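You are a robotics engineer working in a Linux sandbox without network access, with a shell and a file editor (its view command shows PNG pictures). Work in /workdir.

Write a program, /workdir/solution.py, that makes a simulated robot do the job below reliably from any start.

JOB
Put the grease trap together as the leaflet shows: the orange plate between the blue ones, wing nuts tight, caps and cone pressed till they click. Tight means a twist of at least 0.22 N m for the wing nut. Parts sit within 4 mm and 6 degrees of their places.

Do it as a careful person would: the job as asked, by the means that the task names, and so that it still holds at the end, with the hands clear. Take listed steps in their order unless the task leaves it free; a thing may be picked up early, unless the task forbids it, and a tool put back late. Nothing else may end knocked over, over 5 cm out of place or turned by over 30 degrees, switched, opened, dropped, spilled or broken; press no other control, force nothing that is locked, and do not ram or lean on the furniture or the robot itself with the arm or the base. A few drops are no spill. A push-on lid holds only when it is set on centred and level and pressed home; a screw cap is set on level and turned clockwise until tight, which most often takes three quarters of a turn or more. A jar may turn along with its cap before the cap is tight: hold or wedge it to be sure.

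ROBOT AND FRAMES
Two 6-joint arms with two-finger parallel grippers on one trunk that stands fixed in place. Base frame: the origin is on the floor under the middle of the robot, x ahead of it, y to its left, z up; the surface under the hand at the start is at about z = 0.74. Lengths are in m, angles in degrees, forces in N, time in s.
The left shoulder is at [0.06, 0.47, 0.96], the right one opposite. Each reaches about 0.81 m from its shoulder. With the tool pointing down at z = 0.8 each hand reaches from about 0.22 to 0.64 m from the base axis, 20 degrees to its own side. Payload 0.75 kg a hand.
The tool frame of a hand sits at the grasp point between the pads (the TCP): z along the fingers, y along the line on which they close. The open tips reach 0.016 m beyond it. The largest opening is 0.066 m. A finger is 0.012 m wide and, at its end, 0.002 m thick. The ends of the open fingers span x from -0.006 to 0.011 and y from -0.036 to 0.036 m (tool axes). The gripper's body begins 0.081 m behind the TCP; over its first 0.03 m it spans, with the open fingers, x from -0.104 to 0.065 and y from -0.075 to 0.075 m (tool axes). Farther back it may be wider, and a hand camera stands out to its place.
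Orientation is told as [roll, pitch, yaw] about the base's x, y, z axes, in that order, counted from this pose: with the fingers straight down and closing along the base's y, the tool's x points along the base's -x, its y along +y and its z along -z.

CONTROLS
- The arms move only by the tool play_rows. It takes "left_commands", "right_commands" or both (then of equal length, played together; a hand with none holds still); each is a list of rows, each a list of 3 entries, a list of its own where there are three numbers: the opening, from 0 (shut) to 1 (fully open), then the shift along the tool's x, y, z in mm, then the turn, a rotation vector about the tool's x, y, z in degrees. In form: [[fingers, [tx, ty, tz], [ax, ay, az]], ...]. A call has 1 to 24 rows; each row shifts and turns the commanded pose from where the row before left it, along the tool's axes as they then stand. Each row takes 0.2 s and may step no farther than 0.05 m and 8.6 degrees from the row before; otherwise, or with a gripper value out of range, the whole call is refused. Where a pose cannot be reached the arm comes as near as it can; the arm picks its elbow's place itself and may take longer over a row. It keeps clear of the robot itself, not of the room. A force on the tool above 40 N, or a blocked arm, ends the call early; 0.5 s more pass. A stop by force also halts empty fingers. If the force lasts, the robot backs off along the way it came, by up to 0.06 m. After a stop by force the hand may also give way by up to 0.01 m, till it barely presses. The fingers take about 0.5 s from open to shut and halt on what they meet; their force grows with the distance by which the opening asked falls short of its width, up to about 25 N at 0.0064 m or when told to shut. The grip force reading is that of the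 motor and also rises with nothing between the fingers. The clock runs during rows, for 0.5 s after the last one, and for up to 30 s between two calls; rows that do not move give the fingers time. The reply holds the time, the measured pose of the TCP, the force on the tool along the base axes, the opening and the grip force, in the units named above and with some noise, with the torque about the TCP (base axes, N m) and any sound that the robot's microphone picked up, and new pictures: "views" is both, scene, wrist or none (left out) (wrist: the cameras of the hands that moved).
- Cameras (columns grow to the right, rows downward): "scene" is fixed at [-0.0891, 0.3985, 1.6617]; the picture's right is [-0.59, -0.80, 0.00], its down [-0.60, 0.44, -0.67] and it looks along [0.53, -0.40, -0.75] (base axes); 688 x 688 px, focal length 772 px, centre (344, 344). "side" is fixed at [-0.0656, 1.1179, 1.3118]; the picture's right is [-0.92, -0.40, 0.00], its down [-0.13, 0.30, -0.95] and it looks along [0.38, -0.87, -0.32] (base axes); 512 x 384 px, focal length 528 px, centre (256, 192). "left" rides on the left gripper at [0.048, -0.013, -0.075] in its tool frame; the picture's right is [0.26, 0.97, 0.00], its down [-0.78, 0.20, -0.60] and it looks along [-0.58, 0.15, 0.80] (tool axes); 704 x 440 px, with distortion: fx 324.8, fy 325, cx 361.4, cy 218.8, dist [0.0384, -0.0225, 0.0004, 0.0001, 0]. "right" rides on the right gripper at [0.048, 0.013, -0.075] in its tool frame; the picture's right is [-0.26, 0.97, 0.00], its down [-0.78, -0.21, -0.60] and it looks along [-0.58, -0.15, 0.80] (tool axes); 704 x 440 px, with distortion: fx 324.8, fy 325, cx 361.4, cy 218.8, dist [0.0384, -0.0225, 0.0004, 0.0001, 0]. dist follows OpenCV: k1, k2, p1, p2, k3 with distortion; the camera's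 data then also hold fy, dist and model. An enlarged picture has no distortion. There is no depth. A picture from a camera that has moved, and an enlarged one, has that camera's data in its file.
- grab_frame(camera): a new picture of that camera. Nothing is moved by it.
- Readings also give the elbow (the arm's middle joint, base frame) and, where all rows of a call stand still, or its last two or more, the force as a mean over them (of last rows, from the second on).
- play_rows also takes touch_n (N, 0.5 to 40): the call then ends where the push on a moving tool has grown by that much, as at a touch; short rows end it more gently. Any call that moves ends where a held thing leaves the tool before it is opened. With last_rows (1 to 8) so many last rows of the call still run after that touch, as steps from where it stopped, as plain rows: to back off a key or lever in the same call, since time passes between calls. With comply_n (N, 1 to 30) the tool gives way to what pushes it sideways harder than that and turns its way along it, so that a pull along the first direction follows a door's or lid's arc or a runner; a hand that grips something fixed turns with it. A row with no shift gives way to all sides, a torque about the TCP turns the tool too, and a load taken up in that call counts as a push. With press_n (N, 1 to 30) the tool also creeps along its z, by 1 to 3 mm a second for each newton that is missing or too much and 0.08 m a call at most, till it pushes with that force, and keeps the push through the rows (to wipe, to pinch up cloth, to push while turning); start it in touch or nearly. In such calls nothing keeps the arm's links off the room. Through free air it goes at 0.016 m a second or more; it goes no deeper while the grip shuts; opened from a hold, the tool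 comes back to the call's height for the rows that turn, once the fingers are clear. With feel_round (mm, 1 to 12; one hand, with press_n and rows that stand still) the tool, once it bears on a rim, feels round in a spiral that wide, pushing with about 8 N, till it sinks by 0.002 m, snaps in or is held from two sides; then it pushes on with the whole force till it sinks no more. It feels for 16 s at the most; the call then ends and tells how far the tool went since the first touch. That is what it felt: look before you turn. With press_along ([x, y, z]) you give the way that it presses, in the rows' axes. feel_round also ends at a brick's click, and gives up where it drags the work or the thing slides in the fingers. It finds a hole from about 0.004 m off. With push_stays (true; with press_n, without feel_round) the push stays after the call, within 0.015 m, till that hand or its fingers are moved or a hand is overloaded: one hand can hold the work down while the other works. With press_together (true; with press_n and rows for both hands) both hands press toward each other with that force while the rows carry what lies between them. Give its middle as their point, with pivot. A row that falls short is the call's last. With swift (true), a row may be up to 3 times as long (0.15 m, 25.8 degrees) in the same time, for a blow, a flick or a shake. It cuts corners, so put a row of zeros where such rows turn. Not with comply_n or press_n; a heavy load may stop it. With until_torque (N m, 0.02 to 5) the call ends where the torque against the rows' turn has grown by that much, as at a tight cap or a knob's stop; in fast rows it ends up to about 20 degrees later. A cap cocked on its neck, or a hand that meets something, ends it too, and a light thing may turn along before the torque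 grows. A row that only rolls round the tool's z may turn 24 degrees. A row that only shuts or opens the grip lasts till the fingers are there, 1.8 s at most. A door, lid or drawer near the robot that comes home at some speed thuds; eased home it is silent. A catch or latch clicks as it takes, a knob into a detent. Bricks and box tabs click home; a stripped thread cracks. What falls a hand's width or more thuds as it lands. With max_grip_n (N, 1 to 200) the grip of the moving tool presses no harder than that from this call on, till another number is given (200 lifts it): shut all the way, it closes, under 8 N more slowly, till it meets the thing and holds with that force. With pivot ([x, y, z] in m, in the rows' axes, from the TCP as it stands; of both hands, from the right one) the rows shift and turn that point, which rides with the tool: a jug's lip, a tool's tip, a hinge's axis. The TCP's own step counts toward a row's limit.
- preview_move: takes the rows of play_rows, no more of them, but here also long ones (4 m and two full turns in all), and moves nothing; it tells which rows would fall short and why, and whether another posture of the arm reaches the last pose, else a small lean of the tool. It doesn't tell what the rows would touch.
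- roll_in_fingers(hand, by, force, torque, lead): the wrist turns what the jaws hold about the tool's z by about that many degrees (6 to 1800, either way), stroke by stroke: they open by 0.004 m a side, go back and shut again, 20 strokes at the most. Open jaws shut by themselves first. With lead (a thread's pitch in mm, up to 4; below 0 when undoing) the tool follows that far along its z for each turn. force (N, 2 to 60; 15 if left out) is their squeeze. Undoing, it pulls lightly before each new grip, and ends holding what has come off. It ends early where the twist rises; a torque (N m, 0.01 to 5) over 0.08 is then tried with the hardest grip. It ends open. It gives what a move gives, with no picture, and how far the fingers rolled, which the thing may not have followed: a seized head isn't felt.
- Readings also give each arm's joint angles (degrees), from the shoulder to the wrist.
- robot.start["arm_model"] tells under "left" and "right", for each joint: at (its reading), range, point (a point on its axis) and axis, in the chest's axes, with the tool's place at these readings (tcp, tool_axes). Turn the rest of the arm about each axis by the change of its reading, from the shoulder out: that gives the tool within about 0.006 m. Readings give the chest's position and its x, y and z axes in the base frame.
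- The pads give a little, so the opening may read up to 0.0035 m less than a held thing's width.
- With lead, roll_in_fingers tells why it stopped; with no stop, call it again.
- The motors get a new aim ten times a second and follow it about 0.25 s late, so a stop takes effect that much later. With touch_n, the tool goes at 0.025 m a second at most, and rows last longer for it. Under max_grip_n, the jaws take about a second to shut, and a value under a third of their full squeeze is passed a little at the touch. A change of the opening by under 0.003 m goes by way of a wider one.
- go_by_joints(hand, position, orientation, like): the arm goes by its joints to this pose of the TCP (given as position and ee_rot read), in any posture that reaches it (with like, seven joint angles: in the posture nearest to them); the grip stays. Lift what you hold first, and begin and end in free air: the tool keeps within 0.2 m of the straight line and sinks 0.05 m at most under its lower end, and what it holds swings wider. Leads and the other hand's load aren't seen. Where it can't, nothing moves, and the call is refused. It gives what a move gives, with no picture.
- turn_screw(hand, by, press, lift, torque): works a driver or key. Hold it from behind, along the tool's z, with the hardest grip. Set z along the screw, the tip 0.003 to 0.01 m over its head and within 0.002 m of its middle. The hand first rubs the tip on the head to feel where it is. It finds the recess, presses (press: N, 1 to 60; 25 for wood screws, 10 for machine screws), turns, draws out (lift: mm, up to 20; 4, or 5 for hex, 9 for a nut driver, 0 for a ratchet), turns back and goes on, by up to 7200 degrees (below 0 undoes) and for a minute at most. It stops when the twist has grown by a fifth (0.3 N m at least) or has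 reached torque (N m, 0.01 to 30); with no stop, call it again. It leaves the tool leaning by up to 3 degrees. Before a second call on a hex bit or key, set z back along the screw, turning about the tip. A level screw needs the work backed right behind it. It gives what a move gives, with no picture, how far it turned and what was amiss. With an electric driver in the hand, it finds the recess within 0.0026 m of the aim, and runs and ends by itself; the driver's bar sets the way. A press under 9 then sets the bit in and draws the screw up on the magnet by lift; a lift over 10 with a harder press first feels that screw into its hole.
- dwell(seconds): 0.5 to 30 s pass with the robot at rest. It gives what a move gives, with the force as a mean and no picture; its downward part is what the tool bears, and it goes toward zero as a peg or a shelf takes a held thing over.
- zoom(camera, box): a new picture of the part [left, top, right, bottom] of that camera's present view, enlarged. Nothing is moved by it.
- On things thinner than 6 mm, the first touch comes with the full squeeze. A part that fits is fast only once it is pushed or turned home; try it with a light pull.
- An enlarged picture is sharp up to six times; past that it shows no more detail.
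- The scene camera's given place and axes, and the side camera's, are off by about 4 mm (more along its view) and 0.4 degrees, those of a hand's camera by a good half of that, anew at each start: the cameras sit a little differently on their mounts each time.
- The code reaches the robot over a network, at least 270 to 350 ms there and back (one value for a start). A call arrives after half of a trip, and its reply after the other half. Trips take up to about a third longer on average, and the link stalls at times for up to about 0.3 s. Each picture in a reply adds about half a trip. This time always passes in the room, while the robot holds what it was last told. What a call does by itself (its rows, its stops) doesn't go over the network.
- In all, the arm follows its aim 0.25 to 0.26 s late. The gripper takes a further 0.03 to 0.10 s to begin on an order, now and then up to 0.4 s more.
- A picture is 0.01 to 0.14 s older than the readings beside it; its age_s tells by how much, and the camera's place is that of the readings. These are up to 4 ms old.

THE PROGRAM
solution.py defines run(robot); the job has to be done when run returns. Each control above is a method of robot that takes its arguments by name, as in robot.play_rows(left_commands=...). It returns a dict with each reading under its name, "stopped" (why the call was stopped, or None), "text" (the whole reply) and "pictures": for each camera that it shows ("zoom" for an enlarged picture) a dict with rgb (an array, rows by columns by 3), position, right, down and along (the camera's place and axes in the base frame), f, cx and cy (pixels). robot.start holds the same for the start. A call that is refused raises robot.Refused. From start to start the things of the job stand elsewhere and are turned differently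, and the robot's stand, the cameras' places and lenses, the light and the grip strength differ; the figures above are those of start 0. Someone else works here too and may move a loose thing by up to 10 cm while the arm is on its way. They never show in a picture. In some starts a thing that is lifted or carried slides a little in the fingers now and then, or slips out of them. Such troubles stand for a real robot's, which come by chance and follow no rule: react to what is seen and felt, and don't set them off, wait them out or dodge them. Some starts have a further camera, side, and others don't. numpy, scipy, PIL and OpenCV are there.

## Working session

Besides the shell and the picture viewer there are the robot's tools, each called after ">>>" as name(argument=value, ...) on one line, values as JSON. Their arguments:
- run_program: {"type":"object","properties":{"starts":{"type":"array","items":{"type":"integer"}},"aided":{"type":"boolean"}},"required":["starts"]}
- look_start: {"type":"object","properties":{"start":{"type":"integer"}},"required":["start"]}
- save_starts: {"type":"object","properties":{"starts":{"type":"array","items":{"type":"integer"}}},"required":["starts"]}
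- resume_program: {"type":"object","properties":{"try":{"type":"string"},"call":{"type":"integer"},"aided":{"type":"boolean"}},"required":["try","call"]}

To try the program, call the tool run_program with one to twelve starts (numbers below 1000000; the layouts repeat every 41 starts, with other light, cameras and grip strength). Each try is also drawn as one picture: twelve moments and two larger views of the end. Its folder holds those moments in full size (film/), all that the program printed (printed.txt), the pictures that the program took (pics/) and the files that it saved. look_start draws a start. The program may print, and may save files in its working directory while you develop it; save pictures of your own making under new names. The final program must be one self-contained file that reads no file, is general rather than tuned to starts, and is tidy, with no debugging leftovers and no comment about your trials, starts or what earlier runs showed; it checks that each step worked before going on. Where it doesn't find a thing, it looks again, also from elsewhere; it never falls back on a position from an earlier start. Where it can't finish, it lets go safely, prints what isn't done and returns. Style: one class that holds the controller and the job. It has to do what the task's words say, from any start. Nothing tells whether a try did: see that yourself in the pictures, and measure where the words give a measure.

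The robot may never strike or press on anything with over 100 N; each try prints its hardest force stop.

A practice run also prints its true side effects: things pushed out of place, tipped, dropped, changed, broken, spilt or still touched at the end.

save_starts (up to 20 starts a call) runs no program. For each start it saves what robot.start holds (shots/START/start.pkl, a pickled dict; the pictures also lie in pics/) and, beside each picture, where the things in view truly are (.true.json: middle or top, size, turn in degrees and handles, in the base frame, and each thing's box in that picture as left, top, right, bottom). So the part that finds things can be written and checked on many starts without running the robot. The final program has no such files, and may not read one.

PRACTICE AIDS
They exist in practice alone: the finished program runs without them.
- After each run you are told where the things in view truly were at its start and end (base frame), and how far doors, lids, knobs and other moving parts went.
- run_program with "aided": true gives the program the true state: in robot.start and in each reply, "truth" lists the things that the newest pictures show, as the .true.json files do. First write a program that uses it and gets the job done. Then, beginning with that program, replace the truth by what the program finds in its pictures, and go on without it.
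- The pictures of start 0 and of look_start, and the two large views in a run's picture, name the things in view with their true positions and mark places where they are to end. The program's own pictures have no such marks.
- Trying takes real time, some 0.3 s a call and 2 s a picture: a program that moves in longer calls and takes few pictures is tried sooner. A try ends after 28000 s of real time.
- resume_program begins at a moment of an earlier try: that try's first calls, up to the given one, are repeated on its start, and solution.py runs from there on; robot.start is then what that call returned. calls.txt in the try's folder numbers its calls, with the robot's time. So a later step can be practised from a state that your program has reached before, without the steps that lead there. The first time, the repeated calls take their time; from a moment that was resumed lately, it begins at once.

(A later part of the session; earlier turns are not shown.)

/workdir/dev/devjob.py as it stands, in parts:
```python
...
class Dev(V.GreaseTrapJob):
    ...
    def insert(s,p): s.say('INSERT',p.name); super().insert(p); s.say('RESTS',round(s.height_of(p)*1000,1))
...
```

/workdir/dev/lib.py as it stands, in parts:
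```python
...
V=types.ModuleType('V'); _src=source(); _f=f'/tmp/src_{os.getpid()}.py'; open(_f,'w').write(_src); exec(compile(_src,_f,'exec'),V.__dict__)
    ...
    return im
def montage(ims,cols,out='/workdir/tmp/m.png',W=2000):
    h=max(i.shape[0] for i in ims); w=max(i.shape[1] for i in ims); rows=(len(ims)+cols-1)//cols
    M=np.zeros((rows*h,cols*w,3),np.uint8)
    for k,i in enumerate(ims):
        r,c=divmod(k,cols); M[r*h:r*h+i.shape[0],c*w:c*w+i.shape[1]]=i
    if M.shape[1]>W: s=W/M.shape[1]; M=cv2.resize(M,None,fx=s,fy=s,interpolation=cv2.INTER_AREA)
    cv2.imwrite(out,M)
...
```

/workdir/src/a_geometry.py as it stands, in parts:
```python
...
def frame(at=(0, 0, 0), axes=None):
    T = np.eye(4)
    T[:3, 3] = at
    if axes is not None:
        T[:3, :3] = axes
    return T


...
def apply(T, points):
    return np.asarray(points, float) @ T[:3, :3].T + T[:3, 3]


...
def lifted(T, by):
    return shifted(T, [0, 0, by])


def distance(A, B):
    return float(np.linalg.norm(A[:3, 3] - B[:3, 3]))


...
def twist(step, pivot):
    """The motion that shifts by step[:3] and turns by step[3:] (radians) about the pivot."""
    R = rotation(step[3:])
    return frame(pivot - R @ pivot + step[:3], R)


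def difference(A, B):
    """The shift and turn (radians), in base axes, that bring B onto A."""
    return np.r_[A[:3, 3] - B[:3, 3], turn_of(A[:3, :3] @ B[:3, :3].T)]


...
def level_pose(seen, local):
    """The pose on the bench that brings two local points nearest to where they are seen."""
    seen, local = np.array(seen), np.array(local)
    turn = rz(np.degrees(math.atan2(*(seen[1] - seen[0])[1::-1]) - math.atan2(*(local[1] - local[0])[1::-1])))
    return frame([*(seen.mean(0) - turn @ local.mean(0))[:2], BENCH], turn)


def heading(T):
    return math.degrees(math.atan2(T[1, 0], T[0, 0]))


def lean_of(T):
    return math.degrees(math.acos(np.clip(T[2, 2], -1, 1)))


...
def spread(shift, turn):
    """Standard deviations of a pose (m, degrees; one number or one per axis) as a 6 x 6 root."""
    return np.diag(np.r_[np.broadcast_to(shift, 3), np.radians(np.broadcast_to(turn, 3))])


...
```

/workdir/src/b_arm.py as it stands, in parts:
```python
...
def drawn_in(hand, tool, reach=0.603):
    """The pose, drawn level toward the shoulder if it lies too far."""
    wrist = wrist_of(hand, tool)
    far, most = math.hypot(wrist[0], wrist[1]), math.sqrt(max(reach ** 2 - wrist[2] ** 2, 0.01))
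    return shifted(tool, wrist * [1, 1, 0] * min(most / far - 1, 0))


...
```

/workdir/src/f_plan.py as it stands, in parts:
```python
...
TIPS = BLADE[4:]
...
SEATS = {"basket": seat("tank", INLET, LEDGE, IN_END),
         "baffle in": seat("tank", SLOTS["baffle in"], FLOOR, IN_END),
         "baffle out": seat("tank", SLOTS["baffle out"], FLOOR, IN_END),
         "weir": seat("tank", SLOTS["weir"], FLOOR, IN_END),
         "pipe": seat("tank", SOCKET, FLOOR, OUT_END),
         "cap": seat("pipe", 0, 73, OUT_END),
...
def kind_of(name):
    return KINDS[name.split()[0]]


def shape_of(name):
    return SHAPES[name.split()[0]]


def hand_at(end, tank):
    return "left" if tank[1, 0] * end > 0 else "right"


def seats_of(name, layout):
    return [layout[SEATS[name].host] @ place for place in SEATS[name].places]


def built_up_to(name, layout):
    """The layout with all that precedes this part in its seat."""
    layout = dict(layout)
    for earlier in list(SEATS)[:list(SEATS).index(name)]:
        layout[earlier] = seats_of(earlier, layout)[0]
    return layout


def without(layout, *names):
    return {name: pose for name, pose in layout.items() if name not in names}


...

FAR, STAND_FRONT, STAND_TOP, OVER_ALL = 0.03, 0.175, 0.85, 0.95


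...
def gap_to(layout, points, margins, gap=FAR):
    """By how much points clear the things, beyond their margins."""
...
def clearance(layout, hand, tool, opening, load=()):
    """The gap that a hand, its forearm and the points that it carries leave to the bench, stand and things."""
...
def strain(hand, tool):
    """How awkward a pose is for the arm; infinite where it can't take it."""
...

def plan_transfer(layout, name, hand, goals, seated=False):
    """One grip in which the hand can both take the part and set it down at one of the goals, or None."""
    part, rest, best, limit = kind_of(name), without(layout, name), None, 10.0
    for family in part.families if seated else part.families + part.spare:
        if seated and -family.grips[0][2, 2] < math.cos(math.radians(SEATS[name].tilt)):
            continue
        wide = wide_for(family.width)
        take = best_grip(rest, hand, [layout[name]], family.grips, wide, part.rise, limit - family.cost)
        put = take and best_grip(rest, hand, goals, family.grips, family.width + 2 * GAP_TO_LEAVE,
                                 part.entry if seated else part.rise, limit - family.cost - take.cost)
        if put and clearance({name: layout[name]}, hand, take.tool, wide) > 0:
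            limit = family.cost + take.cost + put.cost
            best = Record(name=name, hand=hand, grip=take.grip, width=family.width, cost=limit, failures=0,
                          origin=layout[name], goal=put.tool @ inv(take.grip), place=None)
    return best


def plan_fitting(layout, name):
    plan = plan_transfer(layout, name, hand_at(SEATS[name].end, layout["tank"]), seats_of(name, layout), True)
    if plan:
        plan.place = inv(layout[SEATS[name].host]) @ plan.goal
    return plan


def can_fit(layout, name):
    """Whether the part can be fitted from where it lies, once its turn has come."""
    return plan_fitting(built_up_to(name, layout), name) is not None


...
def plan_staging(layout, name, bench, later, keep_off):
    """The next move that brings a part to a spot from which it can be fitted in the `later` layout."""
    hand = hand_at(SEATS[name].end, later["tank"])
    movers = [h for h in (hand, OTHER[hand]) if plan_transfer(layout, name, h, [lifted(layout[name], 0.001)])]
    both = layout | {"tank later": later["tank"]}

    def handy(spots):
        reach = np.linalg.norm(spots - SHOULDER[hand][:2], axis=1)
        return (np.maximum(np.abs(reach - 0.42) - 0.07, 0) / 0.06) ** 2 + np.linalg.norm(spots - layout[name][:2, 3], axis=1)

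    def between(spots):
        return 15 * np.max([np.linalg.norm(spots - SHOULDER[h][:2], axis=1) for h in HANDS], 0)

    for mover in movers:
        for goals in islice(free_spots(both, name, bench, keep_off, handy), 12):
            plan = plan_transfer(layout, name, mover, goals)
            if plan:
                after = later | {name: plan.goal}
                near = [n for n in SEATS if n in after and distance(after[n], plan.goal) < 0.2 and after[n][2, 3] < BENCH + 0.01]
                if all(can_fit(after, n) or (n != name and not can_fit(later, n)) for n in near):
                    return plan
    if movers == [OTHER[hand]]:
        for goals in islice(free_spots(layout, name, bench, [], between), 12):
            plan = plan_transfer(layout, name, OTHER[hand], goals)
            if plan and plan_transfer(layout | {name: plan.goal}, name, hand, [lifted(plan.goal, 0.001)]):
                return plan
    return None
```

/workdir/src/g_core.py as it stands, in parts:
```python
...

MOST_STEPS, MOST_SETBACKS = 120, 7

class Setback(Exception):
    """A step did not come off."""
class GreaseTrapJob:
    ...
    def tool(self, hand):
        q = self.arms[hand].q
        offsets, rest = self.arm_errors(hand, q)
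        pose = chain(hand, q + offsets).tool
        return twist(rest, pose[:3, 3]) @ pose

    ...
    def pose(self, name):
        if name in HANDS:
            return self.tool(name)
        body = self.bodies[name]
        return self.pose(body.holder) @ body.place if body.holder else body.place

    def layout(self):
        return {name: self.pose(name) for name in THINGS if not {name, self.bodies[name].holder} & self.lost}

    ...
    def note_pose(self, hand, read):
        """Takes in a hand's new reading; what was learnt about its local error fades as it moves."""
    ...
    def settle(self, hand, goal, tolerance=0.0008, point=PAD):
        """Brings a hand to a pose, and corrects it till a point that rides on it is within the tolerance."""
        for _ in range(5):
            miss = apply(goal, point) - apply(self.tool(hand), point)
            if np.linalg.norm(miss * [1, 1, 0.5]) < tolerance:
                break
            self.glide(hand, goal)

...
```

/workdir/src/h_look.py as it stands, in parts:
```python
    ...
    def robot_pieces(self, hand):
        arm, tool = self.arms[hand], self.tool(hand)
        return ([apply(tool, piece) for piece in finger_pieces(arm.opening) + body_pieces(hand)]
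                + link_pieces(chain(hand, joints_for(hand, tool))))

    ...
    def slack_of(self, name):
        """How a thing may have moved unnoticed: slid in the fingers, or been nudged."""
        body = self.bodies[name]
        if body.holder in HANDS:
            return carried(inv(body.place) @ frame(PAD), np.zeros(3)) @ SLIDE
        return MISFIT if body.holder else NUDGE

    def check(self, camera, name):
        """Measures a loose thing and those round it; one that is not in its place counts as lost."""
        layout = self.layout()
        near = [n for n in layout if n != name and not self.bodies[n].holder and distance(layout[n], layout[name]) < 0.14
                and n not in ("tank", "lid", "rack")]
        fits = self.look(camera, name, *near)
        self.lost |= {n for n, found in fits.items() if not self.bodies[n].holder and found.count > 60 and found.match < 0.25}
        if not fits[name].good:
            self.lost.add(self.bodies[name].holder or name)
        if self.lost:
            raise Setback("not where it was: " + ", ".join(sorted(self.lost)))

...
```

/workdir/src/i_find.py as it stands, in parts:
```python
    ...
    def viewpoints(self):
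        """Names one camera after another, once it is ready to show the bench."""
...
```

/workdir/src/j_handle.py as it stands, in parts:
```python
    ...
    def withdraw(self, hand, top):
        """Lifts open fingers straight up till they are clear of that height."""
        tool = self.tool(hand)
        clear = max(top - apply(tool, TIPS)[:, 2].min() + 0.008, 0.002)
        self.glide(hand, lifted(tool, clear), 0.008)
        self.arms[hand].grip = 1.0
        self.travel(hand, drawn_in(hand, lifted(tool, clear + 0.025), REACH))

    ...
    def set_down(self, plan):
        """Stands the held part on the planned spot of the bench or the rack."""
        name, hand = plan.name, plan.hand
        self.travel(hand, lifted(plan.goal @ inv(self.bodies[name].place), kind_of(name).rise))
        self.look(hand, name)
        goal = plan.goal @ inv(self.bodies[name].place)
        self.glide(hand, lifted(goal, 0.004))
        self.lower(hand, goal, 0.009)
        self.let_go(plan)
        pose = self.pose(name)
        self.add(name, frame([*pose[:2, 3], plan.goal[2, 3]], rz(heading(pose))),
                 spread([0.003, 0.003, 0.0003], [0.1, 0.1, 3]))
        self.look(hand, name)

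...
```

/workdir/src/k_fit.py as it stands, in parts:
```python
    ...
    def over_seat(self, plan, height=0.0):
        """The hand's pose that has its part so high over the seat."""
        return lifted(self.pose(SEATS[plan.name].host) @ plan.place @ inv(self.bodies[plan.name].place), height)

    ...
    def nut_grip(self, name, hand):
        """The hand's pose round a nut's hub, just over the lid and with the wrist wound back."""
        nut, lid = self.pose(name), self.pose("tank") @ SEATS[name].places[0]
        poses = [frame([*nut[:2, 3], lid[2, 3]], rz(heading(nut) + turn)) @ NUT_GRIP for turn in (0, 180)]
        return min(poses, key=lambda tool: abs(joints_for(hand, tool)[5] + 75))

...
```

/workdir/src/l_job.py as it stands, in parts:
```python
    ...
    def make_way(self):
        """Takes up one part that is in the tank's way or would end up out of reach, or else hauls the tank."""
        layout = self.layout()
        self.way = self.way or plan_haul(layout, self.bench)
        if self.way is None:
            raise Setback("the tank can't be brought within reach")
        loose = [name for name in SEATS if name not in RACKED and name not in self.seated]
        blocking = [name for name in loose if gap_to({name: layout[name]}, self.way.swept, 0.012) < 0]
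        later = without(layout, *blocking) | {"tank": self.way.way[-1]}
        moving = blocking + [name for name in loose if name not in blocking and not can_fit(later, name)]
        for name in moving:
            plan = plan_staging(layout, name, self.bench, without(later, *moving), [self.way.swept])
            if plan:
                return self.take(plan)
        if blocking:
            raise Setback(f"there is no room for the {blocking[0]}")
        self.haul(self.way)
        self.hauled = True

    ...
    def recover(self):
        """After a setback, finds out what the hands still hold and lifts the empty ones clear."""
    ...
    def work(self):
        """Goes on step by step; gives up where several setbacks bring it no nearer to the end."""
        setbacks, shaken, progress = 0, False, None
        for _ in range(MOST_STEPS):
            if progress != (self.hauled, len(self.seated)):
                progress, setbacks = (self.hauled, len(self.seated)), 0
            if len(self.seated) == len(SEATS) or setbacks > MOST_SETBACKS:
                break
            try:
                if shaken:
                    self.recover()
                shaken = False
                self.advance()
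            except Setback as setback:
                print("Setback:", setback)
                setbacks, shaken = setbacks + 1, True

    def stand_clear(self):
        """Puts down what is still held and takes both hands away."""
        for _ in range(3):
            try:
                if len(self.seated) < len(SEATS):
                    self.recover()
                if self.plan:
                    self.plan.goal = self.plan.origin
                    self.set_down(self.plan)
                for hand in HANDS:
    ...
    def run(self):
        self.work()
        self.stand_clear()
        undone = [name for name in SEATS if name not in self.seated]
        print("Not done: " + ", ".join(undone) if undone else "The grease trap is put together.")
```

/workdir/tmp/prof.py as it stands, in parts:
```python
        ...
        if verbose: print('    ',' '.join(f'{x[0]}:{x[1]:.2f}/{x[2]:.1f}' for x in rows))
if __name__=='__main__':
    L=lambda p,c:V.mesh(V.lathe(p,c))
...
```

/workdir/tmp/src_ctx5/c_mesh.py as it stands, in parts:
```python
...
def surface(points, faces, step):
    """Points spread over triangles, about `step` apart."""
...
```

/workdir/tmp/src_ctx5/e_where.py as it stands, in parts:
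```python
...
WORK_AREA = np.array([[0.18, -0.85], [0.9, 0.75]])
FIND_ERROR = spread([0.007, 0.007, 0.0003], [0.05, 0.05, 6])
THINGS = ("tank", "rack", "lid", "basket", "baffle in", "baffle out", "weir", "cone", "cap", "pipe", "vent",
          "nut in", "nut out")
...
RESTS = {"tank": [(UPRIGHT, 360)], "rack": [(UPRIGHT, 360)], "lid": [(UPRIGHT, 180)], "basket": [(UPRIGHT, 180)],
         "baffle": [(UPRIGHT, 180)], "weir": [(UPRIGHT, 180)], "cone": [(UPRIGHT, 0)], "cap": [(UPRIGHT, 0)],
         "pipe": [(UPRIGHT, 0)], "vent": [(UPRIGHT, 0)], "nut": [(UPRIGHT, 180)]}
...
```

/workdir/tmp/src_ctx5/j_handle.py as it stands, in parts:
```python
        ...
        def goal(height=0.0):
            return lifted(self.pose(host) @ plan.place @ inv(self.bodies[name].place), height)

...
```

```bash
cd /workdir; ls runs/031_start2/cp_*pkl; cat > tmp/d1.py <<'EOF'
import sys; sys.path.insert(0,'/workdir/dev')
from devjob import *
class R: start={}
import os; os.chdir('/tmp')
J=Dev(R,glob.glob('/workdir/runs/031_start2/cp_569*.pkl')[0]); J.lost=set()
L=J.layout(); L['nut in']=V.frame([.402,.532,.74],V.rz(15))
print(V.plan_fitting(L,'nut in'), V.can_fit(L,'nut in'))
B=V.built_up_to('nut in',L)
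for n in L: print(n,V.difference(L[n],B[n])[:3]*1000)
fam=V.KINDS['nut'].families[0]
for lay in (L,B):
  rest=V.without(lay,'nut in')
  print([ (round(V.strain('left',V.lifted(P@g,.028)),1),round(V.clearance(rest,'left',P@g,.027)*1000,1)) for P in V.seats_of('nut in',lay)[::2] for g in fam.grips])
EOF
OMP_NUM_THREADS=1 python tmp/d1.py
```

```text
runs/031_start2/cp_174_t387.6_setback.pkl
runs/031_start2/cp_208_t463.2_haul.pkl
runs/031_start2/cp_21_t50.6_surveyed.pkl
runs/031_start2/cp_227_t502.2_setback.pkl
runs/031_start2/cp_238_t521.8_haul.pkl
runs/031_start2/cp_241_t528.3_setback.pkl
runs/031_start2/cp_253_t562.9_haul.pkl
runs/031_start2/cp_286_t628.2_hauled.pkl
runs/031_start2/cp_324_t695.6_basket.pkl
runs/031_start2/cp_367_t762.2_baffle_in.pkl
runs/031_start2/cp_413_t834.0_baffle_out.pkl
runs/031_start2/cp_459_t907.3_weir.pkl
runs/031_start2/cp_490_t984.4_pipe.pkl
runs/031_start2/cp_531_t1095.7_cap.pkl
runs/031_start2/cp_564_t1153.1_lid.pkl
runs/031_start2/cp_569_t1170.1_setback.pkl
namespace(name='nut in', hand='left', grip=array([[-1.  ,  0.  ,  0.  ,  0.  ],
       [ 0.  ,  1.  ,  0.  ,  0.  ],
       [ 0.  ,  0.  , -1.  ,  0.02],
       [ 0.  ,  0.  ,  0.  ,  1.  ]]), width=0.019, cost=np.float64(1.342691734990997), failures=0, origin=array([[ 0.97, -0.26,  0.  ,  0.4 ],
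       [ 0.26,  0.97,  0.  ,  0.53],
       [ 0.  ,  0.  ,  1.  ,  0.74],
       [ 0.  ,  0.  ,  0.  ,  1.  ]]), goal=array([[ 0.97,  0.26,  0.  ,  0.38],
       [-0.26,  0.97,  0.  ,  0.17],
       [-0.  , -0.  ,  1.  ,  0.86],
       [ 0.  ,  0.  ,  0.  ,  1.  ]]), place=array([[ 0.26, -0.97, -0.  , -0.15],
       [ 0.97,  0.26,  0.  ,  0.  ],
       [ 0.  ,  0.  ,  1.  ,  0.12],
       [ 0.  ,  0.  ,  0.  ,  1.  ]])) True
tank [0. 0. 0.]
rack [0. 0. 0.]
lid [0.38 0.29 0.51]
basket [-0.52 -2.04 -1.31]
baffle in [-1.22 -0.52 -0.12]
baffle out [-1.   -0.06  0.08]
weir [-0.61 -0.48  0.04]
cone [0. 0. 0.]
cap [-0.36  0.03  0.16]
pipe [ 1.03 -2.97  0.24]
vent [0. 0. 0.]
nut in [0. 0. 0.]
nut out [0. 0. 0.]
[(np.float64(0.1), np.float64(0.2)), (np.float64(0.5), np.float64(0.3)), (np.float64(0.0), np.float64(0.3)), (np.float64(1.0), np.float64(0.3)), (np.float64(0.0), np.float64(0.3)), (np.float64(1.4), np.float64(0.3)), (np.float64(0.1), np.float64(0.3)), (np.float64(0.6), np.float64(0.3)), (np.float64(0.2), np.float64(0.2)), (np.float64(0.3), np.float64(0.3)), (np.float64(0.3), np.float64(0.2)), (np.float64(0.2), np.float64(0.2))]
[(np.float64(0.1), np.float64(0.5)), (np.float64(0.5), np.float64(0.5)), (np.float64(0.0), np.float64(0.5)), (np.float64(1.0), np.float64(0.5)), (np.float64(0.0), np.float64(0.6)), (np.float64(1.4), np.float64(0.5)), (np.float64(0.1), np.float64(0.5)), (np.float64(0.6), np.float64(0.5)), (np.float64(0.2), np.float64(0.5)), (np.float64(0.3), np.float64(0.5)), (np.float64(0.3), np.float64(0.5)), (np.float64(0.2), np.float64(0.6))]
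```

```bash
cd /workdir; python - <<'EOF'
def sub(f,a,b):
    s=open(f).read(); assert s.count(a)==1,(f,a,s.count(a)); open(f,'w').write(s.replace(a,b))
sub('src/l_job.py','''        layout = self.layout()
        plan = plan_fitting(layout, name) or''','''        layout = built_up_to(name, self.layout()) | {nut: self.pose(nut) for nut in self.threaded}
        plan = plan_fitting(layout, name) or''')
sub('src/e_where.py','FIND_ERROR = spread([0.007, 0.007, 0.0003], [0.05, 0.05, 6])','FIND_ERROR = spread([0.007, 0.007, 0.00015], [0.05, 0.05, 6])')
sub('src/j_handle.py','spread([0.003, 0.003, 0.0003], [0.1, 0.1, 3])','spread([0.003, 0.003, 0.00015], [0.1, 0.1, 3])')
sub('src/h_look.py','''        return MISFIT if body.holder else NUDGE''','''        return None if name in self.seated else MISFIT if body.holder else NUDGE''')
sub('src/h_look.py','''        self.lost |= {n for n, found in fits.items() if not self.bodies[n].holder and found.count > 60 and found.match < 0.25}
        if not fits[name].good:
            self.lost.add(self.bodies[name].holder or name)
''','''        if fits[name].good:
            self.lost |= {n for n in near if fits[n].count > 60 and fits[n].match < 0.25}
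        else:
            self.lost.add(self.bodies[name].holder or name)
''')
EOF
cat > dev/fake.py <<'EOF'
"""Kinematic stand-in for the robot: tests the planning and the job logic offline."""
import sys; sys.path.insert(0,'/workdir/dev'); sys.path.insert(0,'/workdir/tmp')
from lib import *
import lays
class Rob:
    class Refused(Exception): pass
class Fake(V.GreaseTrapJob):
    def __init__(s,st,seed=0,nudge=0.,slip=0.):
        r=Rob(); r.start=pickle.load(open(f'/workdir/shots/{st}/start.pkl','rb'))
        s.rng=np.random.default_rng(seed*1000+st); s.t=0; s.calls=0; s.log=[]; s.W=lays.layout(st); s.on={n:None for n in s.W}
        for n in V.RACKED: s.put(n,s.W[n],'rack')
        xt,yt=s.W['tank'][:2,3]; s.B=np.array([[xt-.29,yt-.70],[xt+.12,yt+.70]]); s.nudge,s.slip=nudge,slip; s.warned=set(); s.turns={}
        super().__init__(r)
        for a in s.arms.values(): a.mount_known=True
    def put(s,n,T,on=None): s.W[n]=V.inv(s.true(on))@T if on else T; s.on[n]=on
    def true(s,n):
        if n in V.HANDS: return s.tool(n)
        return s.true(s.on[n])@s.W[n] if s.on[n] else s.W[n]
    def truths(s): return {n:s.true(n) for n in s.W}
    def say(s,*a): s.log.append(' '.join(map(str,a)))
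    def warn(s,w):
        if w not in s.warned: s.warned.add(w); s.say('<<'+w+'>>')
    def call(s,c,**a): s.t+=1; s.calls+=1; return {}
    def anchor(s,h): pass
    def go(s,h,T): s.note_pose(h,T); s.arms[h].aim=T
    def drive(s,paths,rest=1,free=True,push=None):
        n=max(map(len,paths.values())); s.t+=(n+rest)*.2+1.0*(n//24+1); s.calls+=n//24+1
        for k in range(n):
            for h,p in paths.items():
                T=p[min(k,len(p)-1)]; U=V.drawn_in(h,T)
                if V.distance(T,U)>.003: s.warn(f'reach {h} {s.doing} {V.distance(T,U)*1000:.0f}')
                s.go(h,U); a=s.arms[h]; held=[m for m in s.W if s.on[m]==h]
                if not held and not s.pinch: a.opening=a.grip*V.WIDEST
                if free and k%2==0 and not s.pinch:
                    L=V.without(s.truths(),*held,s.doing.split(':')[-1])
                    if V.clearance(L,h,U,a.opening)<-.002: s.warn(f'touch {h} {s.doing}')
                    if n>6:
                        c=lambda h:np.vstack([V.surface(q,V.ConvexHull(q).simplices,.03) for q in s.robot_pieces(h)])
                        if V.distance(s.tool('left'),s.tool('right'))<.45 and k%4==0 and V.cKDTree(c('left')).query(c('right'))[0].min()<.015: s.warn(f'arms {s.doing}')
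                if free and held and n>6 and s.rng.random()<s.slip/n:
                    s.drop(held[0]); a.opening=0; raise V.Setback('the held thing left the tool')
        if s.pinch: s.put('tank',V.level_pose([s.tool(h)[:3,3] for h in V.HANDS],[s.pinch[h] for h in V.HANDS]))
    pinch=None; doing=''
    def scatter(s,n,at,lo,hi,rest=np.eye(4)):
        for k in range(400):
            a=s.rng.uniform(0,6.3); T=V.frame([*(at[:2,3]+s.rng.uniform(lo,hi+k*.0005)*np.array([np.cos(a),np.sin(a)])),V.BENCH],V.rz(V.heading(at)+s.rng.uniform(-20,20)))@rest
            p=V.apply(T,V.shape_of(n).cloud)
            if (p[:,:2]>s.B[0]+.01).all() and (p[:,:2]<s.B[1]+[.1,0]).all() and V.gap_to({m:U for m,U in s.truths().items() if m!=n and s.on[m]!=n},p,.01)>0 and not (np.abs(V.apply(V.inv(s.true('tank')),T[:3,3])[:2])<[.14,.08]).all()*(n!='tank'): return s.put(n,T)
    def drop(s,n):
        R=V.RESTS[n.split()[0]]; k=s.rng.integers(n in V.RACKED and len(R)>1,len(R)); s.say(f'*drop {n} {k}*'); s.scatter(n,s.true(n),0,.03,V.frame(axes=V.rz(s.rng.uniform(0,360)))@R[k][0])
    def set_opening(s,o,*hands):
        s.t+=1.6; s.calls+=1
        if o==0 and len(hands)==2: s.pinch={h:(V.inv(s.true('tank'))@s.tool(h))[:3,3] for h in hands}
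        elif o: s.pinch=None
        for h in hands:
            a=s.arms[h]; a.grip=min(o/V.WIDEST,1); a.opening=min(o,V.WIDEST)
            if o==0 and s.pinch: a.opening=.0027
            if o==0 and not s.pinch and V.distance(s.true(s.p.name)@s.p.grip,s.tool(h))<.006: s.put(s.p.name,s.true(s.p.name),h); a.opening=s.p.width
            for m in s.W:
                if o and s.on[m]==h: s.put(m,s.true(m),V.SEATS[m].host if s.p.place is not None else None)
    def picture(s,camera,points=None): s.t+=.5; s.calls+=1; s.pics+=1
    pics=0
    def measure(s,view,camera,name,slack=None):
        T=s.true(name); ok=V.distance(T,s.pose(name))<.015
        b=s.bodies[name]
        if ok:
            T=T@V.twist(s.rng.standard_normal(6)*[.0003,.0003,.0001,.001,.001,.003],np.zeros(3))
            b.place=V.inv(s.pose(b.holder))@T if b.holder else T
        return V.Record(good=ok,count=200,match=.8 if ok else .05)
    def find_lost(s):
        for c in s.viewpoints(): break
        for n in sorted(s.lost,key=V.THINGS.index):
            h=s.on[n] if s.on[n] in s.W else None
            s.add(n,s.W[n] if h else s.true(n),V.FIND_ERROR,h)
        s.lost=set(); s.t+=5
    def survey(s): s.find_lost(); s.bench=s.B.copy(); s.t+=25
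    def take(s,p):
        s.p=p; s.doing='take:'+p.name
        if s.rng.random()<s.nudge and not s.on[p.name]: s.scatter(p.name,s.true(p.name),.05,.1); s.say(f'*nudge {p.name}*')
        s.say(f"{'' if p.place is not None else '>'}{p.name}:{p.hand[0]}{round(180-V.lean_of(p.goal@p.grip))}"); super().take(p)
    def deliver(s,p): s.doing='put:'+p.name; super().deliver(p)
    def haul(s,p):
        s.doing='haul:tank'
        if s.rng.random()<s.nudge: s.scatter('tank',s.true('tank'),.05,.1); s.say('*nudge tank*')
        s.say(f'HAUL{p.way[-1][:2,3].round(3)}@{s.t:.0f}'); super().haul(p)
    def lower(s,h,goal,depth,step=.003):
        to=-depth if depth==.011 else 0; n=int((s.tool(h)[2,3]-goal[2,3]-to)/step)+2
        s.go(h,V.lifted(goal,to)); s.t+=1.25*n; s.calls+=n; return to
    def press(s,h,f): s.go(h,s.over_seat(s.plan,.008*(s.plan.name in V.NUTS))); s.clicks+=1; s.t+=14
    def stroke(s,n,h):
        s.doing='turn:'+n; s.arms[h].grip=V.NUT_OPENING/V.WIDEST; s.settle(h,s.nut_grip(n,h)); s.t+=9; s.calls+=3; s.turns[n]=s.turns.get(n,0)+1
        s.put(n,V.lifted(s.true(n),-.0005)@V.frame(axes=V.rz(-170)),'tank'); s.measure(None,h,n); return s.turns[n]>=12
    def advance(s):
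        try: super().advance()
        except V.Setback as e: s.say(f'[{e}]'); raise
def one(a):
    import io,contextlib,traceback
    t0=time.time(); J=Fake(*a)
    with contextlib.redirect_stdout(io.StringIO()):
        try: J.run()
        except Exception: J.say(traceback.format_exc())
    ok=len(J.seated)==11
    print(f"{a[0]}/{a[1]} {'ok' if ok else 'FAIL'} t{J.t:.0f} c{J.calls} p{J.pics} cpu{time.time()-t0:.0f}",' '.join(J.log)[:900] if not ok or '-v' in sys.argv else ' '.join(l for l in J.log if l[0] in '<>[*H'),flush=True)
    return ok,J.t
if __name__=='__main__':
    from multiprocessing import Pool
    seed,nudge,slip=int(sys.argv[1]),float(sys.argv[2]),float(sys.argv[3]); sts=[int(x) for x in sys.argv[4:] if x!='-v'] or range(41)
    r=np.array(Pool(2).map(one,[(st,seed,nudge,slip) for st in sts],1)); print('ok',r[:,0].sum(),'of',len(r),'mean time',r[r[:,0]>0,1].mean())
EOF
OMP_NUM_THREADS=1 timeout 550 python dev/fake.py 0 0 0 2 3 -v
```

```text
2/0 ok t1383 c616 p109 cpu48 >basket:l10 >cap:r20 >nut in:l20 >nut out:r0 >cone:r0 >pipe:l0 >pipe:r10 HAUL[0.39 0.02]@358 basket:l0 baffle in:l28 baffle out:l42 weir:l42 pipe:r0 cap:r0 <<touch right put:cap>> lid:r20 nut in:l0 nut out:r0 cone:r35 vent:r0
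3/0 ok t1313 c574 p101 cpu57 >pipe:r35 >cap:r0 >nut in:l20 >cone:r0 >nut out:r10 HAUL[0.39 0.02]@273 basket:l0 baffle in:l10 baffle out:l28 weir:l20 pipe:r0 cap:r0 <<touch right put:cap>> lid:r20 nut in:l0 nut out:r0 cone:r35 vent:r20
ok 2.0 of 2 mean time 1348.1
```

```bash
cd /workdir; python - <<'EOF'
s=open('dev/fake.py').read()
s=s.replace("""if V.clearance(L,h,U,a.opening)<-.002: s.warn(f'touch {h} {s.doing}')""","""if V.clearance(L,h,U,a.opening)<-.002: s.warn(f'touch {h} {s.doing} '+str([m for m in L if V.clearance({m:L[m]},h,U,a.opening)<-.002][:3]))""")
open('dev/fake.py','w').write(s)
EOF
cat > tmp/pf.py <<'EOF'
import sys; sys.path.insert(0,'/workdir/dev')
from fake import *
import cProfile,pstats
cProfile.run('one((3,0,0,0))','/tmp/p.out'); pstats.Stats('/tmp/p.out').sort_stats('cumtime').print_stats(32)
EOF
OMP_NUM_THREADS=1 python tmp/pf.py | cut -c1-150 | grep -v "^$"
```

```text
3/0 ok t1313 c574 p101 cpu47 >pipe:r35 >cap:r0 >nut in:l20 >cone:r0 >nut out:r10 HAUL[0.39 0.02]@273 <<touch right put:cap ['tank', 'baffle out']>>
Tue Dec 22 04:41:46 2026    /tmp/p.out
         12532965 function calls (12518562 primitive calls) in 46.916 seconds
   Ordered by: cumulative time
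   List reduced from 460 to 32 due to restriction <32>
   ncalls  tottime  percall  cumtime  percall filename:lineno(function)
        1    0.000    0.000   46.916   46.916 {built-in method builtins.exec}
        1    0.000    0.000   46.916   46.916 <string>:1(<module>)
        1    0.000    0.000   46.916   46.916 /workdir/dev/fake.py:96(one)
        1    0.000    0.000   46.887   46.887 /tmp/src_6436.py:2009(run)
        1    0.000    0.000   46.612   46.612 /tmp/src_6436.py:1977(work)
       36    0.000    0.000   46.612    1.295 /workdir/dev/fake.py:93(advance)
       36    0.001    0.000   46.612    1.295 /tmp/src_6436.py:1930(advance)
     8006    0.570    0.000   34.138    0.004 /tmp/src_6436.py:884(clearance)
       80    0.019    0.000   30.031    0.375 /tmp/src_6436.py:936(plan_transfer)
        6    0.001    0.000   29.775    4.962 /tmp/src_6436.py:1896(make_way)
     1495    0.146    0.000   29.761    0.020 /tmp/src_6436.py:918(best_grip)
    16061   16.037    0.001   29.502    0.002 /tmp/src_6436.py:869(gap_to)
       65    0.001    0.000   28.935    0.445 /tmp/src_6436.py:953(plan_fitting)
       54    0.000    0.000   24.836    0.460 /tmp/src_6436.py:960(can_fit)
       65    0.009    0.000   11.893    0.183 /tmp/src_6436.py:1370(travel)
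      339    0.002    0.000   11.598    0.034 {built-in method builtins.all}
       11    0.000    0.000    8.018    0.729 /tmp/src_6436.py:1915(take_next)
        5    0.000    0.000    7.573    1.515 /tmp/src_6436.py:1091(plan_staging)
       65    0.010    0.000    7.450    0.115 /tmp/src_6436.py:979(plan_route)
       16    0.000    0.000    6.715    0.420 /workdir/dev/fake.py:81(deliver)
       16    0.000    0.000    6.714    0.420 /tmp/src_6436.py:1923(deliver)
       18    0.000    0.000    6.192    0.344 /tmp/src_6436.py:1110(<genexpr>)
      222    0.080    0.000    5.965    0.027 /workdir/dev/fake.py:26(drive)
       16    0.001    0.000    5.847    0.365 /workdir/dev/fake.py:77(take)
       16    0.002    0.000    5.845    0.365 /tmp/src_6436.py:1595(take)
   192922    5.207    0.000    5.207    0.000 {method 'reduce' of 'numpy.ufunc' objects}
    36469    1.674    0.000    4.995    0.000 /tmp/src_6436.py:163(joints_for)
     2533    0.006    0.000    4.835    0.002 /tmp/src_6436.py:997(<genexpr>)
     2369    0.023    0.000    4.828    0.002 /tmp/src_6436.py:985(roomy)
       11    0.001    0.000    4.393    0.399 /tmp/src_6436.py:1767(insert)
    58211    0.072    0.000    4.038    0.000 {method 'max' of 'numpy.ndarray' objects}
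```

```bash
cd /workdir; python - <<'EOF'
def sub(f,a,b):
    s=open(f).read(); assert s.count(a)==1,(f,a,s.count(a)); open(f,'w').write(s.replace(a,b))
F='src/f_plan.py'
sub(F,'''def plan_transfer(layout, name, hand, goals, seated=False):
    """One grip in which the hand can both take the part and set it down at one of the goals, or None."""
    part, rest, best, limit = kind_of(name), without(layout, name), None, 10.0
    for family in part.families if seated else part.families + part.spare:
''','''def plan_transfer(layout, name, hand, goals, seated=False, enough=0.5):
    """One grip in which the hand can both take the part and set it down at one of the goals, or None.

    The search ends at a plan that costs less than `enough`.
    """
    part, rest, best, limit = kind_of(name), without(layout, name), None, MOST_COST
    for family in part.families if seated else part.families + part.spare:
        if best and best.cost < enough:
            break
''')
sub(F,'''def plan_fitting(layout, name):
    plan = plan_transfer(layout, name, hand_at(SEATS[name].end, layout["tank"]), seats_of(name, layout), True)
''','''def plan_fitting(layout, name, enough=0.5):
    plan = plan_transfer(layout, name, hand_at(SEATS[name].end, layout["tank"]), seats_of(name, layout), True, enough)
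''')
sub(F,'''    return plan_fitting(built_up_to(name, layout), name) is not None
''','''    plan = plan_fitting(built_up_to(name, layout), name, SURE_COST)
    return plan is not None and plan.cost < SURE_COST


def can_take(layout, name, hand):
    return plan_transfer(layout, name, hand, [lifted(layout[name], 0.001)], enough=MOST_COST) is not None
''')
sub(F,'if plan_transfer(layout, name, h, [lifted(layout[name], 0.001)])]','if can_take(layout, name, h)]')
sub(F,'if plan and plan_transfer(layout | {name: plan.goal}, name, hand, [lifted(plan.goal, 0.001)]):','if plan and can_take(layout | {name: plan.goal}, name, hand):')
sub(F,'FAR, STAND_FRONT, STAND_TOP, OVER_ALL = 0.03, 0.175, 0.85, 0.95','FAR, STAND_FRONT, STAND_TOP, OVER_ALL = 0.03, 0.175, 0.85, 0.95\nSURE_COST, MOST_COST = 8.0, 11.0')
sub(F,'''        return (np.maximum(np.abs(reach - 0.42) - 0.07, 0) / 0.06) ** 2 + np.linalg.norm(spots - layout[name][:2, 3], axis=1)
''','''        way = sum(np.linalg.norm(spots - pose[:2, 3], axis=1) for pose in (layout[name], later["tank"]))
        return (np.maximum(np.abs(reach - 0.42) - 0.09, 0) / 0.06) ** 2 + 2 * way
''')
sub('src/j_handle.py','''        clear = max(top - apply(tool, TIPS)[:, 2].min() + 0.008, 0.002)
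''','''        clear = max(top - apply(tool, TIPS)[:, 2].min() + 0.008, 0.002)
        while clear < 0.06 and clearance(self.layout(), hand, lifted(tool, clear), WIDEST) < 0:
            clear += 0.004
''')
sub('src/l_job.py','''        setbacks, shaken, progress = 0, False, None
        for _ in range(MOST_STEPS):
            if progress != (self.hauled, len(self.seated)):
                progress, setbacks = (self.hauled, len(self.seated)), 0
            if len(self.seated) == len(SEATS) or setbacks > MOST_SETBACKS:
                break
            try:
                if shaken:
                    self.recover()
                shaken = False
                self.advance()
            except Setback as setback:
                print("Setback:", setback)
                setbacks, shaken = setbacks + 1, True
''','''        shaken = False
        for count in range(len(SEATS)):
            patience = PATIENCE * (1 if count else 2)
            while len(self.seated) == count:
                if patience <= 0:
                    return
                try:
                    if shaken:
                        self.recover()
                    shaken, patience = False, patience - 1
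                    self.advance()
                except Setback as setback:
                    print("Setback:", setback)
                    shaken, patience = True, patience - 2
''')
sub('src/l_job.py','"""Goes on step by step; gives up where several setbacks bring it no nearer to the end."""','"""Goes on step by step; gives up where many steps and setbacks bring no further part into its place."""')
sub('src/g_core.py','MOST_STEPS, MOST_SETBACKS = 120, 7','PATIENCE = 30')
EOF
(OMP_NUM_THREADS=1 timeout 1500 python dev/fake.py 0 0 0 -v > tmp/fake0.txt 2>&1; echo done) ; cut -c1-330 tmp/fake0.txt
```

```text
Still running in the background as job /tmp/bash_jobs.1000/f9402fb7b9c1 (pid 6452).
```

```bash
cd /workdir; sed -e 's/baffle /b/g; s/nut /n/g; s/basket/bk/g' tmp/fake0.txt | cut -c1-300
```

```text
1/0 ok t1286 c571 p101 cpu20 >bk:l0 >pipe:r10 >cap:r20 >nin:l20 >cone:r0 HAUL[0.39 0.02]@268 bk:l0 bin:l35 bout:l35 weir:l20 pipe:r0 cap:r0 lid:r20 nin:l0 nout:r0 cone:r35 vent:r0
0/0 FAIL t526 c270 p50 cpu23 >pipe:r28 >cap:r20 >nin:l10 >nout:r10 >cone:r0 HAUL[0.39 0.02]@266 bk:l0 [there is no clear way for the left hand] [there is no clear way for the left hand] bk:l0 [there is no clear way for the left hand] [there is no clear way for the left hand] bk:l0 [there is no clear
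2/0 ok t1364 c610 p109 cpu23 >bk:l10 >cap:r20 >nin:l20 >nout:r10 >cone:r0 >pipe:l0 >pipe:r0 HAUL[0.39 0.02]@351 bk:l0 bin:l28 bout:l42 weir:l42 pipe:r0 cap:r0 <<touch right put:cap ['tank']>> lid:r20 nin:l0 nout:r0 cone:r35 vent:r0
3/0 ok t1293 c572 p101 cpu27 >pipe:r35 >cap:r20 >nin:l20 >cone:r0 >nout:r10 HAUL[0.39 0.02]@256 bk:l0 bin:l10 bout:l28 weir:l20 pipe:r0 cap:r0 <<touch right put:cap ['tank']>> lid:r20 nin:l0 nout:r0 cone:r35 vent:r20
5/0 ok t1299 c582 p105 cpu24 >bk:l0 >pipe:r10 >cap:r20 >nin:l0 >cone:r0 >nout:r0 HAUL[0.39 0.02]@294 bk:l0 bin:l10 bout:l28 weir:l20 pipe:r0 cap:r0 <<touch right put:cap ['tank', 'bout']>> <<touch right put:cap ['tank']>> lid:r20 nin:l0 nout:r0 cone:r35 vent:r0
6/0 ok t1288 c567 p101 cpu23 >bk:l0 >cap:r20 >nin:l20 >cone:r0 >nout:r10 HAUL[0.42 0.02]@265 bk:l0 bin:l20 bout:l35 weir:l28 pipe:r0 cap:r0 lid:r20 nin:l0 nout:r0 cone:r42 vent:r10
7/0 ok t1260 c551 p97 cpu19 >bk:l0 >cap:r10 >nin:l20 >nout:r0 HAUL[0.39 0.02]@233 bk:l0 bin:l35 bout:l35 weir:l35 pipe:r0 cap:r0 lid:r20 nin:l0 nout:r0 cone:r35 vent:r0
4/0 FAIL t1355 c611 p108 cpu80 >bk:l0 >pipe:r28 >cap:r20 >nin:l0 >nout:r0 >cone:r0 >nout:r0 HAUL[0.39 0.02]@342 bk:l0 bin:l35 bout:l28 weir:l20 pipe:r0 cap:r0 <<touch right put:cap ['tank']>> lid:r20 nin:l0 >nout:r0 nout:r0 cone:r35 vent:r35 [there is no clear way for the right hand] vent:r35 [there
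8/0 ok t1331 c590 p105 cpu27 >bk:l28 >cap:r28 >nin:l42 >cone:r0 >pipe:r49 >nout:r10 HAUL[ 0.42 -0.01]@322 bk:l0 bin:l20 bout:l49 weir:l28 pipe:r0 cap:r0 <<touch right put:cap ['tank', 'bout']>> <<touch right put:cap ['tank']>> lid:r20 nin:l0 nout:r0 cone:r35 vent:r0
9/0 ok t1371 c612 p109 cpu30 >bk:l0 >cap:r28 >nin:l0 >nout:r0 >cone:r0 >pipe:l0 >pipe:r0 HAUL[0.39 0.02]@351 bk:l0 bin:l10 bout:l28 weir:l20 pipe:r0 cap:r10 <<touch right put:cap ['tank']>> lid:r20 nin:l0 nout:r0 cone:r35 vent:r0
10/0 ok t1319 c592 p105 cpu25 >cap:r20 >nin:l0 >nout:l20 >nout:r0 >cone:r0 >vent:r20 HAUL[0.39 0.02]@293 bk:l0 bin:l35 bout:l42 weir:l49 pipe:r0 cap:r0 <<touch right put:cap ['tank', 'bout']>> <<touch right put:cap ['tank']>> lid:r20 nin:l0 nout:r0 cone:r35 vent:r0
11/0 ok t1380 c610 p109 cpu28 >bk:l0 >cap:r10 >nin:l20 >cone:r0 >pipe:l0 >pipe:r0 >nout:r10 HAUL[0.39 0.02]@365 bk:l0 bin:l28 bout:l28 weir:l20 pipe:r0 cap:r0 lid:r10 nin:l0 nout:r0 cone:r35 vent:r0
12/0 FAIL t515 c266 p50 cpu28 >pipe:r0 >cap:r10 >nin:l35 >cone:r0 HAUL[0.39 0.02]@227 bk:l10 [there is no clear way for the left hand] [there is no clear way for the left hand] bk:l10 [there is no clear way for the left hand] [there is no clear way for the left hand] bk:l10 [there is no clear way fo
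13/0 ok t1248 c564 p101 cpu29 >bk:l0 >pipe:r0 >cap:r0 >nin:r0 >nin:l0 HAUL[0.36 0.02]@238 bk:l0 bin:l20 bout:l28 weir:l20 pipe:r0 cap:r0 lid:r10 nin:l0 nout:r0 cone:r35 vent:r0
15/0 ok t1271 c564 p101 cpu22 >bk:l0 >cap:r20 >nin:l10 >nout:r20 >cone:r0 HAUL[0.39 0.02]@279 bk:l0 bin:l20 bout:l28 weir:l20 pipe:r0 cap:r0 lid:r20 nin:l0 nout:r0 cone:r35 vent:r0
16/0 ok t1286 c568 p101 cpu19 >bk:l0 >pipe:r10 >cap:r10 >nin:l42 >cone:r0 HAUL[0.39 0.02]@266 bk:l0 bin:l20 bout:l28 weir:l20 pipe:r0 cap:r0 <<touch right put:cap ['tank', 'bout']>> lid:r10 nin:l0 nout:r0 cone:r35 vent:r0
14/0 FAIL t1219 c547 p96 cpu65 >pipe:r10 >cap:r28 >nin:l0 >cone:r0 >vent:r0 HAUL[0.39 0.02]@258 bk:l0 bin:l10 bout:l28 weir:l20 pipe:r0 cap:r0 <<touch right put:cap ['tank']>> lid:r20 nin:l0 nout:r0 <<touch right take:nout ['lid', 'tank']>> <<touch right take:nout ['lid']>> cone:r35 vent:r35 [there 
17/0 ok t1359 c596 p105 cpu25 >bk:l0 >pipe:r20 >cap:r28 >nin:l20 >nout:r0 >cone:r0 HAUL[0.39 0.02]@327 bk:l0 bin:l35 bout:l35 weir:l28 pipe:r0 cap:r0 <<touch right put:cap ['tank', 'bout']>> <<touch right put:cap ['tank']>> lid:r20 nin:l0 nout:r0 cone:r35 vent:r10
18/0 FAIL t1375 c634 p112 cpu33 >bk:l0 >cap:r28 >nin:l20 >cone:r0 >pipe:l0 HAUL[0.38 0.02]@280 bk:l0 bin:l10 bout:l28 weir:l20 pipe:r0 cap:r0 lid:r20 nin:l0 nout:r0 cone:r35 vent:r10 [there is no clear way for the right hand] [there is no clear way for the right hand] vent:r10 [there is no clear way
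19/0 ok t1296 c585 p105 cpu20 >bk:l10 >cap:r0 >nin:r10 >nin:l10 >nout:r0 >cone:r0 HAUL[0.42 0.02]@282 bk:l0 bin:l35 bout:l35 weir:l20 pipe:r0 cap:r0 <<touch right put:cap ['tank', 'bout']>> lid:r20 nin:l0 nout:r0 cone:r42 vent:r0
20/0 ok t1390 c626 p113 cpu25 >bk:l0 >pipe:r49 >cap:r20 >nin:l10 >nout:l20 >nout:r0 >cone:r0 >vent:r0 HAUL[0.39 0.02]@384 bk:l0 bin:l10 bout:l28 weir:l20 pipe:r0 cap:r0 lid:r20 nin:l0 nout:r0 cone:r35 vent:r0
21/0 ok t1311 c588 p105 cpu23 >bk:l0 >cap:r20 >nin:l0 >nout:r0 >cone:r0 >pipe:l42 HAUL[0.39 0.02]@297 bk:l0 bin:l10 bout:l28 weir:l20 pipe:r0 cap:r10 <<touch right put:cap ['tank', 'bout']>> lid:r20 nin:l0 nout:r0 cone:r35 vent:r0
23/0 ok t1386 c625 p113 cpu24 >pipe:r35 >cap:r10 >nin:l10 >nout:r0 >cone:r0 >vent:r0 >nin:l10 HAUL[0.39 0.02]@339 bk:l0 bin:l10 bout:l28 weir:l20 pipe:r0 cap:r0 lid:r20 >nin:l20 nin:l0 nout:r0 <<touch right take:nout ['lid']>> <<touch right take:nout ['lid', 'tank']>> cone:r35 vent:r0
24/0 ok t1335 c592 p105 cpu24 >bk:l10 >cap:r10 >nin:l49 >cone:r0 >pipe:l0 >pipe:r0 HAUL[0.38 0.02]@321 bk:l0 bin:l10 bout:l28 weir:l20 pipe:r0 cap:r0 <<touch right put:cap ['tank', 'bout']>> <<touch right put:cap ['tank']>> lid:r20 nin:l0 nout:r0 cone:r35 vent:r0
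22/0 FAIL t1177 c525 p92 cpu58 >cap:r10 >nin:l0 >nout:r0 >cone:r0 HAUL[0.39 0.02]@220 bk:l0 bin:l10 bout:l28 weir:l20 pipe:r0 cap:r0 <<touch right put:cap ['tank']>> lid:r20 nin:l0 nout:r0 cone:r35 vent:r42 [there is no clear way for the right hand] vent:r42 [there is no clear way for the right hand
25/0 ok t1350 c594 p105 cpu24 >pipe:r42 >cap:r20 >nin:l0 >nout:r0 >cone:r0 >vent:r0 HAUL[0.39 0.02]@313 bk:l0 bin:l10 bout:l28 weir:l20 pipe:r0 cap:r0 <<touch right put:cap ['tank', 'bout']>> lid:r10 nin:l0 nout:r0 cone:r35 vent:r20
26/0 FAIL t46 c4 p0 cpu44 [the tank can't be brought within reach] [the tank can't be brought within reach] [the tank can't be brought within reach] [the tank can't be brought within reach] [the tank can't be brought within reach] [the tank can't be brought within reach] [the tank can't be brought w
27/0 FAIL t1236 c566 p99 cpu47 >bk:l0 >cap:r20 >nin:l10 >nout:r0 >cone:r0 >pipe:l0 >pipe:r0 HAUL[0.39 0.02]@339 bk:l0 bin:l35 bout:l35 weir:l20 pipe:r0 cap:r0 lid:r20 nin:l0 nout:r0 cone:r35 [there is no clear way for the right hand] cone:r35 [there is no clear way for the right hand] cone:r35 [ther
29/0 FAIL t829 c443 p80 cpu25 >bk:l0 >cap:r20 >nin:l10 >cone:r0 >pipe:l0 >pipe:r0 >nout:r0 HAUL[0.39 0.02]@341 bk:l0 bin:l20 bout:l28 weir:l20 pipe:r0 cap:r0 [there is no clear way for the right hand] [there is no clear way for the right hand] cap:r0 [there is no clear way for the right hand] [there
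28/0 FAIL t1250 c565 p100 cpu60 >bk:l0 >pipe:r10 >cap:r20 >nin:l28 >nout:r0 >cone:r0 HAUL[0.39 0.02]@294 bk:l0 bin:l28 bout:l28 weir:l20 pipe:r0 cap:r0 lid:r10 nin:l0 nout:r0 cone:r35 vent:r35 [there is no clear way for the right hand] vent:r35 [there is no clear way for the right hand] vent:r35 [th
30/0 ok t1420 c622 p109 cpu29 >bk:l0 >cap:r0 >nin:l0 >cone:r0 >pipe:l0 >pipe:r0 >nout:r10 HAUL[0.39 0.02]@388 bk:l0 bin:l20 bout:l28 weir:l20 pipe:r0 cap:r0 <<touch right put:cap ['tank']>> lid:r20 nin:l0 nout:r0 cone:r35 vent:r0
31/0 ok t1390 c607 p105 cpu29 >bk:l0 >cap:r10 >nin:l10 >nout:r0 >cone:r0 >pipe:l28 HAUL[0.39 0.02]@345 bk:l0 bin:l28 bout:l28 weir:l20 pipe:r0 cap:r0 <<touch right put:cap ['tank', 'bout']>> <<touch right put:cap ['tank']>> lid:r20 nin:l0 nout:r0 cone:r35 vent:r20
32/0 ok t1289 c584 p105 cpu21 >bk:l0 >pipe:r10 >cap:r10 >nin:l20 >nout:r10 >cone:r0 HAUL[0.39 0.02]@294 bk:l0 bin:l49 bout:l35 weir:l20 pipe:r0 cap:r0 <<touch right put:cap ['tank', 'bout']>> lid:r20 nin:l0 nout:r0 cone:r35 vent:r0
34/0 ok t1316 c573 p101 cpu22 >bk:l0 >pipe:r10 >cap:r10 >nin:l35 >cone:r0 HAUL[0.39 0.02]@278 bk:l0 bin:l20 bout:l35 weir:l28 pipe:r0 cap:r0 lid:r20 nin:l0 nout:r0 cone:r35 vent:r0
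33/0 ok t1315 c588 p105 cpu28 >bk:l0 >pipe:r10 >cap:r20 >nin:l10 >nout:r20 >cone:r0 HAUL[0.39 0.02]@301 bk:l0 bin:l35 bout:l35 weir:l20 pipe:r0 cap:r0 lid:r10 nin:l0 nout:r0 cone:r35 vent:r10
35/0 ok t1276 c566 p101 cpu19 >bk:l0 >cap:r0 >nin:l28 >lid:r0 >nout:r0 HAUL[0.42 0.02]@256 bk:l0 bin:l35 bout:l42 weir:l35 pipe:r0 cap:r0 <<touch right put:cap ['tank', 'bout']>> lid:r20 nin:l0 nout:r0 cone:r42 vent:r0
36/0 ok t1322 c580 p101 cpu27 >cap:r35 >nin:l0 >nout:r0 >cone:r10 >pipe:l42 HAUL[0.39 0.02]@283 bk:l0 bin:l28 bout:l28 weir:l20 pipe:r0 cap:r0 <<touch right put:cap ['tank', 'bout']>> lid:r20 nin:l0 nout:r0 cone:r35 vent:r10
37/0 ok t1318 c584 p105 cpu22 >bk:l0 >pipe:r42 >cap:r20 >nin:l20 >nout:r10 >cone:r0 HAUL[0.39 0.02]@300 bk:l0 bin:l35 bout:l35 weir:l20 pipe:r0 cap:r0 lid:r20 nin:l0 nout:r0 cone:r35 vent:r0
38/0 ok t1333 c590 p105 cpu26 >bk:l0 >pipe:r28 >cap:r10 >nin:l20 >nout:r10 >cone:r0 HAUL[0.39 0.02]@307 bk:l0 bin:l35 bout:l35 weir:l28 pipe:r0 cap:r0 <<touch right put:cap ['tank', 'bout']>> lid:r20 nin:l0 nout:r0 cone:r35 vent:r0
39/0 FAIL t724 c382 p68 cpu28 >cap:r0 >nin:l10 >nout:r0 >cone:r0 HAUL[0.39 0.02]@232 bk:l0 bin:l10 bout:l28 weir:l20 pipe:r0 cap:r0 [there is no clear way for the right hand] [there is no clear way for the right hand] cap:r0 [there is no clear way for the right hand] [there is no clear way for the r
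40/0 ok t1338 c608 p109 cpu29 >cap:r20 >nin:l0 >nout:r0 >cone:r0 >vent:r0 >pipe:l0 >pipe:r0 HAUL[0.39 0.02]@329 bk:l0 bin:l28 bout:l35 weir:l42 pipe:r0 cap:r0 <<touch right put:cap ['tank']>> lid:r20 nin:l0 nout:r0 cone:r35 vent:r20
ok 30.0 of 41 mean time 1324.603333333333
```

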